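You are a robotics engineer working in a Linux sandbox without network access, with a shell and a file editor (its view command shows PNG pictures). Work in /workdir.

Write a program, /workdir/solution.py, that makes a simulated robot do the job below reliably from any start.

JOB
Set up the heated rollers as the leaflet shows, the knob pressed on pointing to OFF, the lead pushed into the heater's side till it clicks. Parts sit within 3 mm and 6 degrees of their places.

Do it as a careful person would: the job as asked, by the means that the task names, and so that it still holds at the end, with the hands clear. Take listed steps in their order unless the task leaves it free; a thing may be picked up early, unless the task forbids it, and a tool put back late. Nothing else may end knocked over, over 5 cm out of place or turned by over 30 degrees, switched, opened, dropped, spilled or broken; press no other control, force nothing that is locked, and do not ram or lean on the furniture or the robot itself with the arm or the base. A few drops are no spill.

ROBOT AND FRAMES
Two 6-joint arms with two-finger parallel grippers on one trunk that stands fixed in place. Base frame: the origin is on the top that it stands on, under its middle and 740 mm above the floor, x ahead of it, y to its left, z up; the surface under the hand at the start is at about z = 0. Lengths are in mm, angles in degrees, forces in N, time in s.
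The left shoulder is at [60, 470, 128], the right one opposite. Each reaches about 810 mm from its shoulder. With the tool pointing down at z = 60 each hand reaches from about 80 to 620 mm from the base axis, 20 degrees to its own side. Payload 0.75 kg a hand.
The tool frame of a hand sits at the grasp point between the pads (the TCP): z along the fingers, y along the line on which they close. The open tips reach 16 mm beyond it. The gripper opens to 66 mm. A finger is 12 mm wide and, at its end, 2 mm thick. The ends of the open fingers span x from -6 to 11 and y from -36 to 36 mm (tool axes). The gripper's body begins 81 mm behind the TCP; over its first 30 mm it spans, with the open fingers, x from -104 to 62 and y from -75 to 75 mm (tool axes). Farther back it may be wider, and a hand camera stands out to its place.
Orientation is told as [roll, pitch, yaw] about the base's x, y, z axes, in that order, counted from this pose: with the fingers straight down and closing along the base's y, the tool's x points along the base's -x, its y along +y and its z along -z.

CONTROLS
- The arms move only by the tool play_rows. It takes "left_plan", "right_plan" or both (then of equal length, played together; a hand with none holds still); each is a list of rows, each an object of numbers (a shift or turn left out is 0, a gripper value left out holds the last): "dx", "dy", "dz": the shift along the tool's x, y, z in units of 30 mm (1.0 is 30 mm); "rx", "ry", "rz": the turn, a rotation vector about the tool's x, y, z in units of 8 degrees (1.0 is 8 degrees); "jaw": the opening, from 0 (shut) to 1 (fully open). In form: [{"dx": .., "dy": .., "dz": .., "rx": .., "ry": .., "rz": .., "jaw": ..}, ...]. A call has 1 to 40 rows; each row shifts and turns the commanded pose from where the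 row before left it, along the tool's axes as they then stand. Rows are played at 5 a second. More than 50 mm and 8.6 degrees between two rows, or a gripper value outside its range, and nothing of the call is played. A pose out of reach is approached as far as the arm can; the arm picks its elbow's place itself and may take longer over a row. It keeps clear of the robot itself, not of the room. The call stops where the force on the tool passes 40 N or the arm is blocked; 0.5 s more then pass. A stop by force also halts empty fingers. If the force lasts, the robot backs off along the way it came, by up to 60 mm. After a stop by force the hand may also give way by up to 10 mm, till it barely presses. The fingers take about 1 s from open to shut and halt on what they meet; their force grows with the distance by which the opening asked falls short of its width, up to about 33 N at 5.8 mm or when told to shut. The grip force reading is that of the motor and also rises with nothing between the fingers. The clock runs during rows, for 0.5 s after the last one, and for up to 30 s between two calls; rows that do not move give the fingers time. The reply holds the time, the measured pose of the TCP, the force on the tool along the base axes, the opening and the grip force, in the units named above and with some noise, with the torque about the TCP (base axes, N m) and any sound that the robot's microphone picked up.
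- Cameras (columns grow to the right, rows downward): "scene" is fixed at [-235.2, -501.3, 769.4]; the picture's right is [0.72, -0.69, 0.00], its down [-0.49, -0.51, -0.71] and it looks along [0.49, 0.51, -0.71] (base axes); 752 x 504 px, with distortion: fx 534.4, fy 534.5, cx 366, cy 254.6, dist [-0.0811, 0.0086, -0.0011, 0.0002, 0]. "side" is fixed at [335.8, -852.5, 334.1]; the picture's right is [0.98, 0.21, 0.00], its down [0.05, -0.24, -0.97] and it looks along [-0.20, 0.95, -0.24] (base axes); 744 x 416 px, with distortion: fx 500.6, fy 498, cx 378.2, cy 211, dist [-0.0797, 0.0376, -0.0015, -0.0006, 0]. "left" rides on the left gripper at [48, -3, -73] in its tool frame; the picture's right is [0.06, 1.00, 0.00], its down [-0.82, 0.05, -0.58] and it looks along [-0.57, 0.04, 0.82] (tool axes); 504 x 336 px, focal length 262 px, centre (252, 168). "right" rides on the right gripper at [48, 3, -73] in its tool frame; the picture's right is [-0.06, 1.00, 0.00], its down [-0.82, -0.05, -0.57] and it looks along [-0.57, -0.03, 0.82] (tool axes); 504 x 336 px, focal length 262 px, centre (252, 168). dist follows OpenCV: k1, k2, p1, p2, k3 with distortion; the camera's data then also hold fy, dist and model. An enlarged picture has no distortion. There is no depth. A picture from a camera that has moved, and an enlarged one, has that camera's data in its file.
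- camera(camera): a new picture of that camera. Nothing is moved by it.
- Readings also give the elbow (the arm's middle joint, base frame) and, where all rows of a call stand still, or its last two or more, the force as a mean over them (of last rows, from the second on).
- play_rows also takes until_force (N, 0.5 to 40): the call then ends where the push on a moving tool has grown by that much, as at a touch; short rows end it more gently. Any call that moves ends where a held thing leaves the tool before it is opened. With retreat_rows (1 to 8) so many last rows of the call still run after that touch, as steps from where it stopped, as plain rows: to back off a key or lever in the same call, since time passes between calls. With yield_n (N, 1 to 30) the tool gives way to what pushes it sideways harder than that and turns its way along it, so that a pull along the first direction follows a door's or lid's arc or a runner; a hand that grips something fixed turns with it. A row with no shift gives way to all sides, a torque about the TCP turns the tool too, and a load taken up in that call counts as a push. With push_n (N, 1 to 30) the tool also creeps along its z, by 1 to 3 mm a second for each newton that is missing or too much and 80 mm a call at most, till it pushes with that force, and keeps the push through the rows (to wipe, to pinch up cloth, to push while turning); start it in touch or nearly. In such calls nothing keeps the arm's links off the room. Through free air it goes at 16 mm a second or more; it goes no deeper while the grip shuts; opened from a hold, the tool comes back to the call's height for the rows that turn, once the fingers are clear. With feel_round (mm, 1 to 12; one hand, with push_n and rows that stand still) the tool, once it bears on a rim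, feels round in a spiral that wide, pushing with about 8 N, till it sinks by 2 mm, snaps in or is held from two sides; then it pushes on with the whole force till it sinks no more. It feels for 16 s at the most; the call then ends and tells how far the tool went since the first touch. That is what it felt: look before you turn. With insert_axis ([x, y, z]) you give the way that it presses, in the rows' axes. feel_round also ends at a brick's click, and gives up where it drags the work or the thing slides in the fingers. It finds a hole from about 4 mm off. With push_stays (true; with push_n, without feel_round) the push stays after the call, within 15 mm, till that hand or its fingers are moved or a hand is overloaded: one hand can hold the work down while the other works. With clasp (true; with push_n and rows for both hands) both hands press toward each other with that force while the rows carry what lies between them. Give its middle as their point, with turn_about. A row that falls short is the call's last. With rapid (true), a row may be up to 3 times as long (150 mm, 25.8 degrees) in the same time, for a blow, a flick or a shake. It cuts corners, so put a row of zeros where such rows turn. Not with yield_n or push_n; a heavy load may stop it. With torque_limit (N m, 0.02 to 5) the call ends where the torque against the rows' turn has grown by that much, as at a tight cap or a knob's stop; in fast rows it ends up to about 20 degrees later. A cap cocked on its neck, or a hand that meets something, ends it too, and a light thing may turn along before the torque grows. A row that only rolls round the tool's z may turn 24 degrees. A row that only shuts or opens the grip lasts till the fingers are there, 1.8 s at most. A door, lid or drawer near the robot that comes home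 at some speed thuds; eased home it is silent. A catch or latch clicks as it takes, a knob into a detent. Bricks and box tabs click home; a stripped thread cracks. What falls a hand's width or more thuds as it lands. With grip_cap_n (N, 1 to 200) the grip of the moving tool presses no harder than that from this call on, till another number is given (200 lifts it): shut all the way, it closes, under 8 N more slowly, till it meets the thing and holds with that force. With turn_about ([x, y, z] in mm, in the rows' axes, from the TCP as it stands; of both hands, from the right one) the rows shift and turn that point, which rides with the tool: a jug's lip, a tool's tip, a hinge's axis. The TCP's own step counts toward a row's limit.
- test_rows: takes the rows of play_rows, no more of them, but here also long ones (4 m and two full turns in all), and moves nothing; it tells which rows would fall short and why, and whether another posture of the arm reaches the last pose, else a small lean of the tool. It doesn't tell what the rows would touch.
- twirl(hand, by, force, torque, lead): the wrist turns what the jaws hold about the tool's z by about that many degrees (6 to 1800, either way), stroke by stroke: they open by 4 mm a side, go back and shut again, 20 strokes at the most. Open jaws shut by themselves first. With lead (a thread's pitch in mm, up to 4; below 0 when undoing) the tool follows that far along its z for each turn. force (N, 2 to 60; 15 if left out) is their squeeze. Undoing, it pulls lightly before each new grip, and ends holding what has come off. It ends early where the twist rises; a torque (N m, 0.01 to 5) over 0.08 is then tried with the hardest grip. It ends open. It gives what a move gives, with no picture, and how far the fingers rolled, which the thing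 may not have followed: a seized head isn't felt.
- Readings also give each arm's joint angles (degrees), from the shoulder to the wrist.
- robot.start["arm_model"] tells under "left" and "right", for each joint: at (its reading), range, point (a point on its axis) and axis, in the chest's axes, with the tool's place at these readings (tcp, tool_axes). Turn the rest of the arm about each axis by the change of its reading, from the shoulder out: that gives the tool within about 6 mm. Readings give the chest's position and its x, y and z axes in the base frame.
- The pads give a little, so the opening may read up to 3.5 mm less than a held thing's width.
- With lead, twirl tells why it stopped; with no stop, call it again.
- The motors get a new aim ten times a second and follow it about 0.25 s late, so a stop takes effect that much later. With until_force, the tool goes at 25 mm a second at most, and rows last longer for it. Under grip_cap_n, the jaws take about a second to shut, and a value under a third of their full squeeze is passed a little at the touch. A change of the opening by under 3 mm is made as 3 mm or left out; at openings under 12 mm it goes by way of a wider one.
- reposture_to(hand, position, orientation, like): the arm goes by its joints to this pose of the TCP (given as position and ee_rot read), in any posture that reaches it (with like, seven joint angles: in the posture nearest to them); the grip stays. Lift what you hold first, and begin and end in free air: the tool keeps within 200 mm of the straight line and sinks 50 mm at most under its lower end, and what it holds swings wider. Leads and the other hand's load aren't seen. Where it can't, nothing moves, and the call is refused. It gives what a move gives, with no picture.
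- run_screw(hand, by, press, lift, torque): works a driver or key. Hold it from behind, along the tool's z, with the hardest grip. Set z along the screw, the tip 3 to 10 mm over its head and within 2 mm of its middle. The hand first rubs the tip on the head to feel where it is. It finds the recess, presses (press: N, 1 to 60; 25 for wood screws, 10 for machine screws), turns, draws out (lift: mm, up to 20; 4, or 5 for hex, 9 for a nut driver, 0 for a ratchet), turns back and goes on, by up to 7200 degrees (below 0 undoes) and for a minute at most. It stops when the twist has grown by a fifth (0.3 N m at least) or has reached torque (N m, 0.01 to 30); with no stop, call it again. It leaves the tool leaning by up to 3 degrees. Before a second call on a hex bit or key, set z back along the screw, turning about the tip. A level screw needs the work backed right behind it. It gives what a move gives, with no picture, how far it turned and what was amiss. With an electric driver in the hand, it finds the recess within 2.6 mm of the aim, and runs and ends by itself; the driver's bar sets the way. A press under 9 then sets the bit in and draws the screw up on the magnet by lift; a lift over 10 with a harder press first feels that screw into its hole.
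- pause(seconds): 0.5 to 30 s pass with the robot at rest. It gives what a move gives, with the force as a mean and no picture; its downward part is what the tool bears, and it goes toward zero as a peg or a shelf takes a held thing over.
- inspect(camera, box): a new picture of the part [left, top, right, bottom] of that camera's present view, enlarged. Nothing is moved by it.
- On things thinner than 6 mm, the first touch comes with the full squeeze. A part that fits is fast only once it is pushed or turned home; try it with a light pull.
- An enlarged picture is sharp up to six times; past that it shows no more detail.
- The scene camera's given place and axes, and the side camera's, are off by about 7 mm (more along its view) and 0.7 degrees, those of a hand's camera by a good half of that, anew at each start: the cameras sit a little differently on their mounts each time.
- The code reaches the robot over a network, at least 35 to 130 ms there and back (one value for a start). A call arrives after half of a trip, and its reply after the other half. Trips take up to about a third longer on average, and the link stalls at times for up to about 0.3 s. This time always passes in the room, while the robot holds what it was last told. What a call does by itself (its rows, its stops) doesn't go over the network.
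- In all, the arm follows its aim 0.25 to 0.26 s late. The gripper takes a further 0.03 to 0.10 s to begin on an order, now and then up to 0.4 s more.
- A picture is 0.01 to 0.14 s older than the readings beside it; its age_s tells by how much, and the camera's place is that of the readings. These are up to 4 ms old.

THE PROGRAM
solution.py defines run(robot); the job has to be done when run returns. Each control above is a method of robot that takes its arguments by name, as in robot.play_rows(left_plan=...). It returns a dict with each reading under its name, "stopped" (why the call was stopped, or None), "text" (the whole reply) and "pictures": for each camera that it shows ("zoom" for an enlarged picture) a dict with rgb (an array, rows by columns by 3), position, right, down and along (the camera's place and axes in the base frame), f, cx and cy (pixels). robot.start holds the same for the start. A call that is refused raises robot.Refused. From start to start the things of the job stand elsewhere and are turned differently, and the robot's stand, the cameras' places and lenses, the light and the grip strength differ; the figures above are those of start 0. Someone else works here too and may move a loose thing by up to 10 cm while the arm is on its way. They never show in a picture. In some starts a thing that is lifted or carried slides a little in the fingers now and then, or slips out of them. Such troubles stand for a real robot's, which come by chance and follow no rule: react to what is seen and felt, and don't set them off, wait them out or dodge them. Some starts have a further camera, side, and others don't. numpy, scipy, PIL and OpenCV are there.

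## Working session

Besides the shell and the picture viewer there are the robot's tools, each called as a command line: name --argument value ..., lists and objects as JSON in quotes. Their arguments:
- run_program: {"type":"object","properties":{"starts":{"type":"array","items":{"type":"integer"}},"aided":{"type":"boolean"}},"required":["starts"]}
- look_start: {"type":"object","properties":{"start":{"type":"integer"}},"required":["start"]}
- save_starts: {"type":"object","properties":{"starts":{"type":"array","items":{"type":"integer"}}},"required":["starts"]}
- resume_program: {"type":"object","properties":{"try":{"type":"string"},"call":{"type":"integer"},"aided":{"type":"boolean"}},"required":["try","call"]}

Start 0 reads:
time: 0.0
left_position: [343.3, 80.7, 229.6]
left_ee_rot: [0.8, 0.6, -0.3]
left_wrist_force: [0.0, 0.6, -0.4]
left_torque: [-0.04, -0.06, 0.03]
left_finger_gap: 66.0
left_finger_force: 0.0
left_joint angles: [54.0, 27.6, 0.0, 50.2, 0.0, 103.2, 53.6]
left_elbow: [172.9, 315.1, 366.0]
right_position: [324.8, -262.1, 281.5]
right_ee_rot: [-0.4, 0.7, 0.2]
right_wrist_force: [0.0, -0.3, -0.7]
right_torque: [0.02, 0.01, 0.0]
right_finger_gap: 66.0
right_finger_force: 0.0
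right_joint angles: [38.0, -3.0, 0.0, 83.3, 0.1, 100.5, 37.8]
right_elbow: [94.9, -443.1, 431.0]
chest position: [-0.0, -0.1, 128.1]
chest axes: [[1.0, 0.0004, 0.0], [-0.0004, 1.0, 0.0], [0.0, 0.0, 1.0]]
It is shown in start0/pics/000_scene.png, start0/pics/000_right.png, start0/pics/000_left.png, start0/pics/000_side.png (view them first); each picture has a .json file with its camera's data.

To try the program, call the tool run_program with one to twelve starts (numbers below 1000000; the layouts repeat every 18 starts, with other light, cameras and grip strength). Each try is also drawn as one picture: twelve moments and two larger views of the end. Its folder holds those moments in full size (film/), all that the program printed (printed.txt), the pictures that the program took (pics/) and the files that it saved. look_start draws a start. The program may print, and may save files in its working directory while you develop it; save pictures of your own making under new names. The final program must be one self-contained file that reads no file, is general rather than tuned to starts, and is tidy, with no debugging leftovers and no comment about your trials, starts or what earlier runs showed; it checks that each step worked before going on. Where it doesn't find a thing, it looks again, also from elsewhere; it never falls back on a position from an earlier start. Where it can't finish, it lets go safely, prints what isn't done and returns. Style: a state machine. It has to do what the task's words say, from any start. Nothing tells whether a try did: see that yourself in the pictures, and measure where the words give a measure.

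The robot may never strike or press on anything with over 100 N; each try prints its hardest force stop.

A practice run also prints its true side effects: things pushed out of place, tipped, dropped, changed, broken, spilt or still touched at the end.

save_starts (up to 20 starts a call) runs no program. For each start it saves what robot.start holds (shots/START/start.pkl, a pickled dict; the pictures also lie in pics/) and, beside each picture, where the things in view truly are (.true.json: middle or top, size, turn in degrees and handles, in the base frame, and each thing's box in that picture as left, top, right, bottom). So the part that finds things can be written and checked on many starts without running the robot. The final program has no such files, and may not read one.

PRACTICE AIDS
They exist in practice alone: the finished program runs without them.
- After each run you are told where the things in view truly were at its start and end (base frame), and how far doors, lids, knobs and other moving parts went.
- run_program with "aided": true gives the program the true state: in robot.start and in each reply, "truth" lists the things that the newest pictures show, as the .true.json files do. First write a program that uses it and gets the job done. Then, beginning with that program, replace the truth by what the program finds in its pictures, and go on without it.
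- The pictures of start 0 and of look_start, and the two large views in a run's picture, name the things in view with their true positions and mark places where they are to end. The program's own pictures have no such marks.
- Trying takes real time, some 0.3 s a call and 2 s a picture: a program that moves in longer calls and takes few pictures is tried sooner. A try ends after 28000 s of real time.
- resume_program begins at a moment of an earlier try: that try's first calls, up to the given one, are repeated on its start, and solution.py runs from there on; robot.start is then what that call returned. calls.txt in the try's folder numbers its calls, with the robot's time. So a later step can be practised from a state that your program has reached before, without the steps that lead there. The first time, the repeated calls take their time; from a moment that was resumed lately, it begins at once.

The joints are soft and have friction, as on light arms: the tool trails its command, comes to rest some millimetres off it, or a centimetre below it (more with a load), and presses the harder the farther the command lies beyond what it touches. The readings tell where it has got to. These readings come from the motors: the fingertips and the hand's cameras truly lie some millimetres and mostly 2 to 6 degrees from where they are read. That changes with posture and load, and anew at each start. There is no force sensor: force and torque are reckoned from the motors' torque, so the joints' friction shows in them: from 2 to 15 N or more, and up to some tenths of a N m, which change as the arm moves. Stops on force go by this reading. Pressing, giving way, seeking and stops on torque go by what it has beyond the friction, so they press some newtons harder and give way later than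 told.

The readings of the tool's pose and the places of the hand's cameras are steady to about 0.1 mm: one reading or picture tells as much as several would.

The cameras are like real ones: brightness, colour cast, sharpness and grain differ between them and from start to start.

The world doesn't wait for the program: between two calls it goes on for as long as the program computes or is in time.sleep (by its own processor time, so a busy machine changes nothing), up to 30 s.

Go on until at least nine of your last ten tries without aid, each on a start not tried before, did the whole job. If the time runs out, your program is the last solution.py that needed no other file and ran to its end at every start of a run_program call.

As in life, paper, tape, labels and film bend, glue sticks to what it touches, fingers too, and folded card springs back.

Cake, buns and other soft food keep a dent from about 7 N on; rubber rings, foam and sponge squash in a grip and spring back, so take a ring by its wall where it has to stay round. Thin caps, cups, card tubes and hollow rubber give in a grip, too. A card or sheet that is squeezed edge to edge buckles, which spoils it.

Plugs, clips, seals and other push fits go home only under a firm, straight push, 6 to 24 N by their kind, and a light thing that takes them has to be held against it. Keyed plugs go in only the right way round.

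```bash
cd /workdir && ls -laR . | head -60 && cat start0/pics/*.json | head -200
```

```text
.:
total 16
drwxr-xr-x  4 agent agent 4096 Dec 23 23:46 .
drwxr-xr-x 22 root  root  4096 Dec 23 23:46 ..
drwxr-xr-x  2 agent agent 4096 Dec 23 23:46 pics
drwxr-xr-x  3 agent agent 4096 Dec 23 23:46 start0

./pics:
total 8
drwxr-xr-x 2 agent agent 4096 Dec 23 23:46 .
drwxr-xr-x 4 agent agent 4096 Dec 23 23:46 ..

./start0:
total 12
drwxr-xr-x 3 agent agent 4096 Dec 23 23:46 .
drwxr-xr-x 4 agent agent 4096 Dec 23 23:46 ..
drwxr-xr-x 2 agent agent 4096 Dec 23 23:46 pics

./start0/pics:
total 1460
drwxr-xr-x 2 agent agent   4096 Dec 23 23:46 .
drwxr-xr-x 3 agent agent   4096 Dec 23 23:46 ..
-rw-r--r-- 1 agent agent    193 Jan  1  1970 000_left.json
-rw-r--r-- 1 agent agent 260418 Jan  1  1970 000_left.png
-rw-r--r-- 1 agent agent    197 Jan  1  1970 000_right.json
-rw-r--r-- 1 agent agent 264066 Jan  1  1970 000_right.png
-rw-r--r-- 1 agent agent    274 Jan  1  1970 000_scene.json
-rw-r--r-- 1 agent agent 503614 Jan  1  1970 000_scene.png
-rw-r--r-- 1 agent agent    273 Jan  1  1970 000_side.json
-rw-r--r-- 1 agent agent 434764 Jan  1  1970 000_side.png
{"position": [295.3, 77.0, 303.5], "right": [-0.0536, 0.9985, 0.0156], "down": [0.8223, 0.0353, 0.568], "along": [0.5666, 0.0433, -0.8228], "f": 261.7, "cx": 252.0, "cy": 168.0, "age_s": 0.039}{"position": [277.8, -258.4, 354.7], "right": [0.0576, 0.9983, -0.0076], "down": [0.8238, -0.0433, 0.5654], "along": [0.564, -0.0389, -0.8249], "f": 261.7, "cx": 252.0, "cy": 168.0, "age_s": 0.029}{"position": [-235.2, -501.3, 769.4], "right": [0.7248, -0.689, 0.0], "down": [-0.4864, -0.5117, -0.7082], "along": [0.4879, 0.5133, -0.706], "f": 534.4, "cx": 366.0, "cy": 254.6, "fy": 534.5, "dist": [-0.0811, 0.0086, -0.0011, 0.0002, 0], "model": "radial",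 "age_s": 0.018}{"position": [335.8, -852.5, 334.1], "right": [0.978, 0.2085, 0.0], "down": [0.0502, -0.2357, -0.9705], "along": [-0.2023, 0.9492, -0.241], "f": 500.6, "cx": 378.2, "cy": 211.0, "fy": 498.0, "dist": [-0.0797, 0.0376, -0.0015, -0.0006, 0], "model": "radial", "age_s": 0.039}
```

View /workdir/start0/pics/000_scene.png

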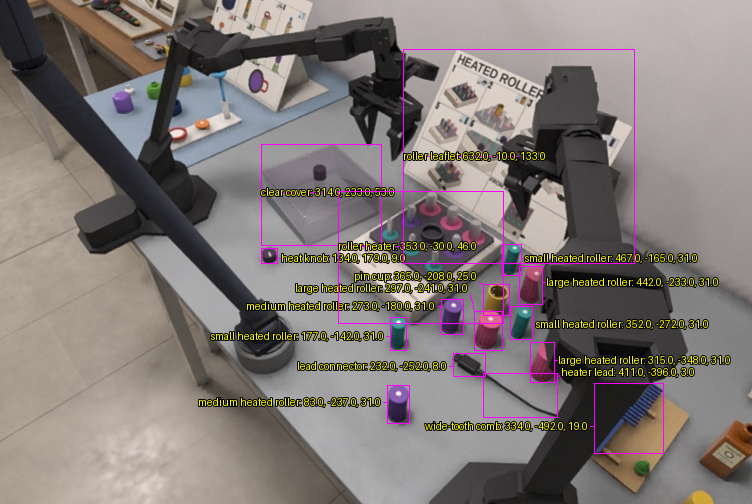

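View /workdir/start0/pics/000_right.png

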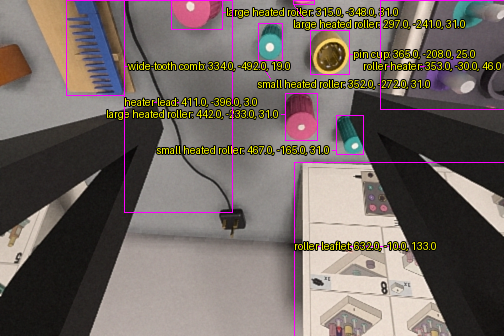

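View /workdir/start0/pics/000_left.png

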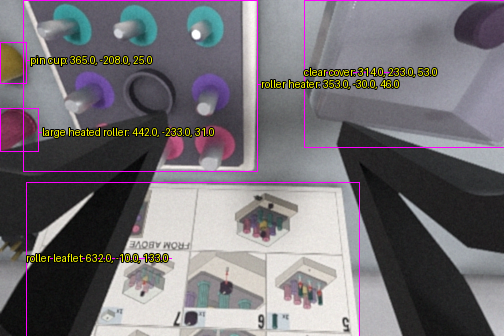

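View /workdir/start0/pics/000_side.png

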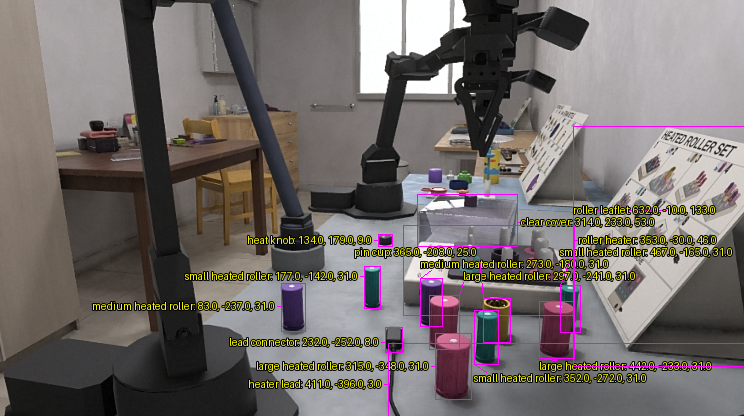

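save_starts --starts '[0,1,2,3,4,5,6,7,8,9,10,11,12,13,14,15,16,17]'

```text
shots/0: start.pkl, pics/000_scene.true.json, pics/000_right.true.json, pics/000_left.true.json, pics/000_side.true.json
shots/1: start.pkl, pics/000_scene.true.json, pics/000_right.true.json, pics/000_left.true.json, pics/000_side.true.json
shots/2: start.pkl, pics/000_scene.true.json, pics/000_right.true.json, pics/000_left.true.json, pics/000_side.true.json
shots/3: start.pkl, pics/000_scene.true.json, pics/000_right.true.json, pics/000_left.true.json, pics/000_side.true.json
shots/4: start.pkl, pics/000_scene.true.json, pics/000_right.true.json, pics/000_left.true.json, pics/000_side.true.json
shots/5: start.pkl, pics/000_scene.true.json, pics/000_right.true.json, pics/000_left.true.json, pics/000_side.true.json
shots/6: start.pkl, pics/000_scene.true.json, pics/000_right.true.json, pics/000_left.true.json, pics/000_side.true.json
shots/7: start.pkl, pics/000_scene.true.json, pics/000_right.true.json, pics/000_left.true.json, pics/000_side.true.json
shots/8: start.pkl, pics/000_scene.true.json, pics/000_right.true.json, pics/000_left.true.json, pics/000_side.true.json
shots/9: start.pkl, pics/000_scene.true.json, pics/000_right.true.json, pics/000_left.true.json, pics/000_side.true.json
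shots/10: start.pkl, pics/000_scene.true.json, pics/000_right.true.json, pics/000_left.true.json, pics/000_side.true.json
shots/11: start.pkl, pics/000_scene.true.json, pics/000_right.true.json, pics/000_left.true.json, pics/000_side.true.json
shots/12: start.pkl, pics/000_scene.true.json, pics/000_right.true.json, pics/000_left.true.json, pics/000_side.true.json
shots/13: start.pkl, pics/000_scene.true.json, pics/000_right.true.json, pics/000_left.true.json, pics/000_side.true.json
shots/14: start.pkl, pics/000_scene.true.json, pics/000_right.true.json, pics/000_left.true.json, pics/000_side.true.json
shots/15: start.pkl, pics/000_scene.true.json, pics/000_right.true.json, pics/000_left.true.json, pics/000_side.true.json
shots/16: start.pkl, pics/000_scene.true.json, pics/000_right.true.json, pics/000_left.true.json, pics/000_side.true.json
shots/17: start.pkl, pics/000_scene.true.json, pics/000_right.true.json, pics/000_left.true.json, pics/000_side.true.json
```

```bash
cd /workdir && ls -R shots | head -40; nproc; free -g; python3 -V; pip list 2>/dev/null
```

```text
shots:
0
1
10
11
12
13
14
15
16
17
2
3
4
5
6
7
8
9

shots/0:
pics
start.pkl

shots/0/pics:
000_left.json
000_left.png
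000_left.true.json
000_right.json
000_right.png
000_right.true.json
000_scene.json
000_scene.png
000_scene.true.json
000_side.json
000_side.png
000_side.true.json

shots/1:
pics
2
               total        used        free      shared  buff/cache   available
Mem:               3           0           3           0           0           3
Swap:              0           0           0
Python 3.13.15
```

```bash
cd /workdir && cat shots/0/pics/000_scene.true.json; echo; python3 -c "
import pickle
d=pickle.load(open('shots/0/start.pkl','rb'))
for k,v in d.items():
    if k=='pictures':
        for c,p in v.items(): print(c,{a:(b if a!='rgb' else b.shape) for a,b in p.items()})
    else: print(k,':',v)
import numpy,scipy,cv2,PIL
print(numpy.__version__,scipy.__version__,cv2.__version__,PIL.__version__)
"; python3 -c "help('modules')" 2>/dev/null | head -90; which gcc g++ cc
```

```text
{"time_s": 0.0, "things": [{"name": "large heated roller", "centre": [442.0, -233.0, 31.0], "size": [38.0, 38.0, 62.0], "yaw": -61.0, "tilt": 0, "foot_top_z": [0.0, 62.0], "box": [519, 266, 542, 304]}, {"name": "large heated roller", "centre": [315.0, -348.0, 31.0], "size": [38.0, 38.0, 62.0], "yaw": 55.0, "tilt": 0, "foot_top_z": [0.0, 62.0], "box": [530, 342, 554, 382]}, {"name": "large heated roller", "centre": [297.0, -241.0, 31.0], "size": [38.0, 38.0, 62.0], "yaw": 76.0, "tilt": 0, "foot_top_z": [0.0, 62.0], "box": [474, 311, 502, 350]}, {"name": "medium heated roller", "centre": [83.0, -237.0, 31.0], "size": [31.0, 31.0, 62.0], "yaw": 108.0, "tilt": 0, "foot_top_z": [0.0, 62.0], "box": [387, 385, 409, 423]}, {"name": "medium heated roller", "centre": [273.0, -180.0, 31.0], "size": [31.0, 31.0, 62.0], "yaw": -72.0, "tilt": 0, "foot_top_z": [0.0, 62.0], "box": [441, 299, 463, 334]}, {"name":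 "small heated roller", "centre": [177.0, -142.0, 31.0], "size": [25.0, 25.0, 62.0], "yaw": -103.0, "tilt": 0, "foot_top_z": [0.0, 62.0], "box": [390, 317, 406, 350]}, {"name": "small heated roller", "centre": [467.0, -165.0, 31.0], "size": [25.0, 25.0, 62.0], "yaw": -106.0, "tilt": 0, "foot_top_z": [0.0, 62.0], "box": [502, 244, 521, 275]}, {"name": "small heated roller", "centre": [352.0, -272.0, 31.0], "size": [25.0, 25.0, 62.0], "yaw": 88.0, "tilt": 0, "foot_top_z": [0.0, 62.0], "box": [510, 306, 532, 339]}, {"name": "pin cup", "centre": [365.0, -208.0, 25.0], "size": [36.0, 36.0, 50.0], "yaw": -98.0, "tilt": 0, "foot_top_z": [0.0, 50.0], "box": [483, 284, 509, 315]}, {"name": "clear cover", "centre": [314.0, 233.0, 53.0], "size": [188.0, 188.0, 106.0], "yaw": -98.0, "tilt": 0, "foot_top_z": [0.0, 106.0], "box": [261, 144, 381, 245]}, {"name": "heat knob", "centre": [134.0, 179.0, 9.0], "size": [30.0, 30.0, 18.0], "yaw": 162.0, "tilt": 0, "foot_top_z": [0.0, 18.0], "box": [261, 248, 277, 263]}, {"name": "lead connector", "centre": [232.0, -252.0, 8.0], "size": [22.0, 16.0, 46.0], "yaw": 9.0, "tilt": 90, "foot_top_z": [0.0, 16.0], "box": [453, 353, 485, 376]}, {"name": "roller heater", "centre": [353.0, -30.0, 46.0], "size": [204.0, 260.0, 92.0], "yaw": -90.0, "tilt": 0, "foot_top_z": [0.0, 92.0], "box": [338, 191, 503, 323]}, {"name": "heater lead", "centre": [411.0, -396.0, 3.0], "corners": [[272.0, -421.0, 2.0], [652.0, -344.0, 9.0], [652.0, -344.0, 9.0], [237.0, -285.0, 8.0]], "top_z": 9.0, "box": [483, 373, 557, 417]}, {"name": "roller leaflet", "centre": [632.0, -10.0, 133.0], "size": [420.0, 193.0, 265.0], "yaw": -90.0, "tilt": 0, "foot_top_z": [0.0, 265.0], "box": [403, 49, 634, 263]}, {"name": "wide-tooth comb", "centre": [334.0, -492.0, 19.0], "size": [40.0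, 6.0, 175.0], "yaw": -90.0, "tilt": 90, "foot_top_z": [16.0, 22.0], "box": [594, 383, 663, 453]}]}
stopped : None
text : time: 0.0
left_position: [343.3, 80.7, 229.6]
left_ee_rot: [0.8, 0.6, -0.3]
left_wrist_force: [0.0, 0.6, -0.4]
left_torque: [-0.04, -0.06, 0.03]
left_finger_gap: 66.0
left_finger_force: 0.0
left_joint angles: [54.0, 27.6, 0.0, 50.2, 0.0, 103.2, 53.6]
left_elbow: [172.9, 315.1, 366.0]
right_position: [324.8, -262.1, 281.5]
right_ee_rot: [-0.4, 0.7, 0.2]
right_wrist_force: [0.0, -0.3, -0.7]
right_torque: [0.02, 0.01, 0.0]
right_finger_gap: 66.0
right_finger_force: 0.0
right_joint angles: [38.0, -3.0, 0.0, 83.3, 0.1, 100.5, 37.8]
right_elbow: [94.9, -443.1, 431.0]
chest position: [-0.0, -0.1, 128.1]
chest axes: [[1.0, 0.0004, 0.0], [-0.0004, 1.0, 0.0], [0.0, 0.0, 1.0]]
time : 0.0
left_position : [343.3, 80.7, 229.6]
left_ee_rot : [0.8, 0.6, -0.3]
left_wrist_force : [0.0, 0.6, -0.4]
left_torque : [-0.04, -0.06, 0.03]
left_finger_gap : 66.0
left_finger_force : 0.0
left_joint angles : [54.0, 27.6, 0.0, 50.2, 0.0, 103.2, 53.6]
left_elbow : [172.9, 315.1, 366.0]
right_position : [324.8, -262.1, 281.5]
right_ee_rot : [-0.4, 0.7, 0.2]
right_wrist_force : [0.0, -0.3, -0.7]
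right_torque : [0.02, 0.01, 0.0]
right_finger_gap : 66.0
right_finger_force : 0.0
right_joint angles : [38.0, -3.0, 0.0, 83.3, 0.1, 100.5, 37.8]
right_elbow : [94.9, -443.1, 431.0]
chest position : [-0.0, -0.1, 128.1]
chest axes : [[1.0, 0.0004, 0.0], [-0.0004, 1.0, 0.0], [0.0, 0.0, 1.0]]
scene {'position': array([-235.2, -501.3,  769.4]), 'right': array([ 0.7248, -0.689 ,  0.    ]), 'down': array([-0.4864, -0.5117, -0.7082]), 'along': array([ 0.4879,  0.5133, -0.706 ]), 'f': 534.4, 'cx': 366.0, 'cy': 254.6, 'fy': 534.5, 'dist': array([-0.0811,  0.0086, -0.0011,  0.0002,  0.    ]), 'model': 'radial', 'age_s': 0.018, 'rgb': (504, 752, 3)}
right {'position': array([ 277.8, -258.4,  354.7]), 'right': array([ 0.0576,  0.9983, -0.0076]), 'down': array([ 0.8238, -0.0433,  0.5654]), 'along': array([ 0.564 , -0.0389, -0.8249]), 'f': 261.7, 'cx': 252.0, 'cy': 168.0, 'age_s': 0.029, 'rgb': (336, 504, 3)}
left {'position': array([295.3,  77. , 303.5]), 'right': array([-0.0536,  0.9985,  0.0156]), 'down': array([0.8223, 0.0353, 0.568 ]), 'along': array([ 0.5666,  0.0433, -0.8228]), 'f': 261.7, 'cx': 252.0, 'cy': 168.0, 'age_s': 0.039, 'rgb': (336, 504, 3)}
side {'position': array([ 335.8, -852.5,  334.1]), 'right': array([0.978 , 0.2085, 0.    ]), 'down': array([ 0.0502, -0.2357, -0.9705]), 'along': array([-0.2023,  0.9492, -0.241 ]), 'f': 500.6, 'cx': 378.2, 'cy': 211.0, 'fy': 498.0, 'dist': array([-0.0797,  0.0376, -0.0015, -0.0006,  0.    ]), 'model': 'radial', 'age_s': 0.039, 'rgb': (416, 744, 3)}
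arm_model : {'left': {'at': [53.96, 27.65, 0.0, 50.17, 0.0, 103.23, 53.64], 'range': [[-175.0, 175.0], [-104.0, 70.0], [0.0, 0.0], [2.0, 178.0], [-175.0, 175.0], [-105.0, 126.0], [-175.0, 175.0]], 'point': [[60.0, 470.0, -48.0], [60.0, 470.0, 0.0], [60.0, 470.0, 0.0], [172.9, 314.8, 238.2], [287.9, 156.7, 280.4], [345.5, 77.7, 301.5], [344.3, 79.2, 196.7]], 'axis': [[0.0, 0.0, -1.0], [0.8086, 0.5883, 0.0], [0.0, 0.0, 0.0], [0.8086, 0.5883, 0.0], [-0.5751, 0.7904, -0.211], [0.8086, 0.5883, -0.0001], [0.0109, -0.0148, 0.9998]], 'slides': [False, False, False, False, False, False, False], 'tcp': [343.4, 80.6, 101.7], 'tool_axes': [[-0.9999, 0.0048, 0.0102], [0.005, 0.9999, 0.0148], [-0.0101, 0.0148, -0.9998]]}, 'right': {'at': [38.05, -2.99, 0.0, 83.32, 0.15, 100.54, 37.82], 'range': [[-175.0, 175.0], [-104.0, 70.0], [0.0, 0.0], [2.0, 178.0], [-175.0, 175.0], [-105.0, 126.0], [-175.0, 175.0]], 'point': [[60.0, -470.0, -48.0], [60.0, -470.0, 0.0], [60.0, -470.0, 0.0], [94.5, -443.0, 302.7], [249.8, -321.5, 336.3], [327.4, -260.7, 353.1], [326.0, -261.5, 248.4]], 'axis': [[0.0, 0.0, 1.0], [-0.6163, 0.7875, 0.0], [0.0, 0.0, 0.0], [-0.6163, 0.7875, 0.0], [0.7763, 0.6076, 0.1679], [-0.6167, 0.7872, 0.0025], [-0.0136, -0.0074, -0.9999]], 'slides': [False, False, False, False, False, False, False], 'tcp': [324.8, -262.2, 153.4], 'tool_axes': [[-0.9999, -0.0036, 0.0128], [-0.0037, 1.0, -0.0073], [-0.0128, -0.0074, -0.9999]]}}
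2.3.5 1.16.1 4.12.0 12.3.0

Please wait a moment while I gather a list of all available modules...

OpenGL              _stat               fcntl               readline
PIL                 _statistics         filecmp             reprlib
__future__          _string             fileinput           resource
__hello__           _strptime           fnmatch             rlcompleter
__phello__          _struct             fractions           robot_link
_abc                _suggestions        fsspec              runpy
_aix_support        _symtable           ftplib              sched
_android_support    _sysconfig          functools           scipy
_apple_support      _sysconfigdata__linux_x86_64-linux-gnu gc                  secrets
_ast                _testbuffer         genericpath         select
_asyncio            _testcapi           getopt              selectors
_bisect             _testclinic         getpass             shelve
_blake2             _testclinic_limited gettext             shlex
_bz2                _testexternalinspection glfw                shutil
_codecs             _testimportmultiple glob                signal
_codecs_cn          _testinternalcapi   graphlib            site
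_codecs_hk          _testlimitedcapi    grp                 smtplib
_codecs_iso2022     _testmultiphase     gzip                socket
_codecs_jp          _testsinglephase    hashlib             socketserver
_codecs_kr          _thread             heapq               sqlite3
_codecs_tw          _threading_local    hmac                sre_compile
_collections        _tokenize           html                sre_constants
_collections_abc    _tracemalloc        http                sre_parse
_colorize           _typing             idlelib             ssl
_compat_pickle      _uuid               imaplib             stat
_compression        _warnings           importlib           statistics
_contextvars        _weakref            importlib_resources string
_csv                _weakrefset         inspect             stringprep
_ctypes             _xxtestfuzz         io                  struct
_ctypes_test        _zoneinfo           ipaddress           subprocess
_curses             abc                 itertools           symtable
_curses_panel       absl                json                sys
_datetime           antigravity         keyword             sysconfig
_dbm                argparse            linecache           syslog
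_decimal            array               locale              tabnanny
_elementtree        ast                 logging             tarfile
_functools          asyncio             lzma                tempfile
_gdbm               atexit              mailbox             termios
_hashlib            base64              marshal             test
_heapq              bdb                 math                textwrap
_imp                binascii            mimetypes           this
_interpchannels     bisect              mmap                threading
_interpqueues       builtins            modulefinder        time
_interpreters       bz2                 mujoco              timeit
_io                 cProfile            multiprocessing     tkinter
_ios_support        calendar            netrc               token
_json               cmath               ntpath              tokenize
_locale             cmd                 nturl2path          tomllib
_lsprof             code                numbers             trace
_lzma               codecs              numpy               traceback
_markupbase         codeop              opcode              tracemalloc
_md5                collections         operator            tty
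_multibytecodec     colorsys            optparse            turtle
_multiprocessing    compileall          os                  turtledemo
_opcode             concurrent          pathlib             types
_opcode_metadata    configparser        pdb                 typing
_operator           contextlib          pickle              typing_extensions
_osx_support        contextvars         pickletools         unicodedata
_pickle             copy                pkgutil             unittest
_posixshmem         copyreg             platform            urllib
_posixsubprocess    csv                 plistlib            uuid
_py_abc             ctypes              poplib              venv
_pydatetime         curses              posix               warnings
_pydecimal          cv2                 posixpath           wave
_pyio               dataclasses         pprint              weakref
_pylong             datetime            profile             webbrowser
_pyrepl             dbm                 pstats              wsgiref
_queue              decimal             pty                 xml
_random             difflib             pwd                 xmlrpc
_sha1               dis                 py_compile          xxlimited
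_sha2               doctest             pyclbr              xxlimited_35
_sha3               email               pydoc               xxsubtype
_signal             encodings           pydoc_data          zipapp
_sitebuiltins       ensurepip           pyexpat             zipfile
_socket             enum                queue               zipimport
_sqlite3            errno               quopri              zipp
_sre                etils               random              zlib
_ssl                faulthandler        re                  zoneinfo

Enter any module name to get more help.  Or, type "modules spam" to search
for modules whose name or summary contain the string "spam".
which: no gcc in (/usr/local/sbin:/usr/local/bin:/usr/sbin:/usr/bin:/sbin:/bin)
which: no g++ in (/usr/local/sbin:/usr/local/bin:/usr/sbin:/usr/bin:/sbin:/bin)
which: no cc in (/usr/local/sbin:/usr/local/bin:/usr/sbin:/usr/bin:/sbin:/bin)
```

```bash
cd /workdir && mkdir -p v && python3 -c "
from PIL import Image
for j in range(3):
    im=Image.new('RGB',(752*2,504*3))
    for i in range(6):
        im.paste(Image.open(f'shots/{j*6+i}/pics/000_scene.png'),((i%2)*752,(i//2)*504))
    im.save(f'v/scenes{j}.png')
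"
```

```text
(no output)
```

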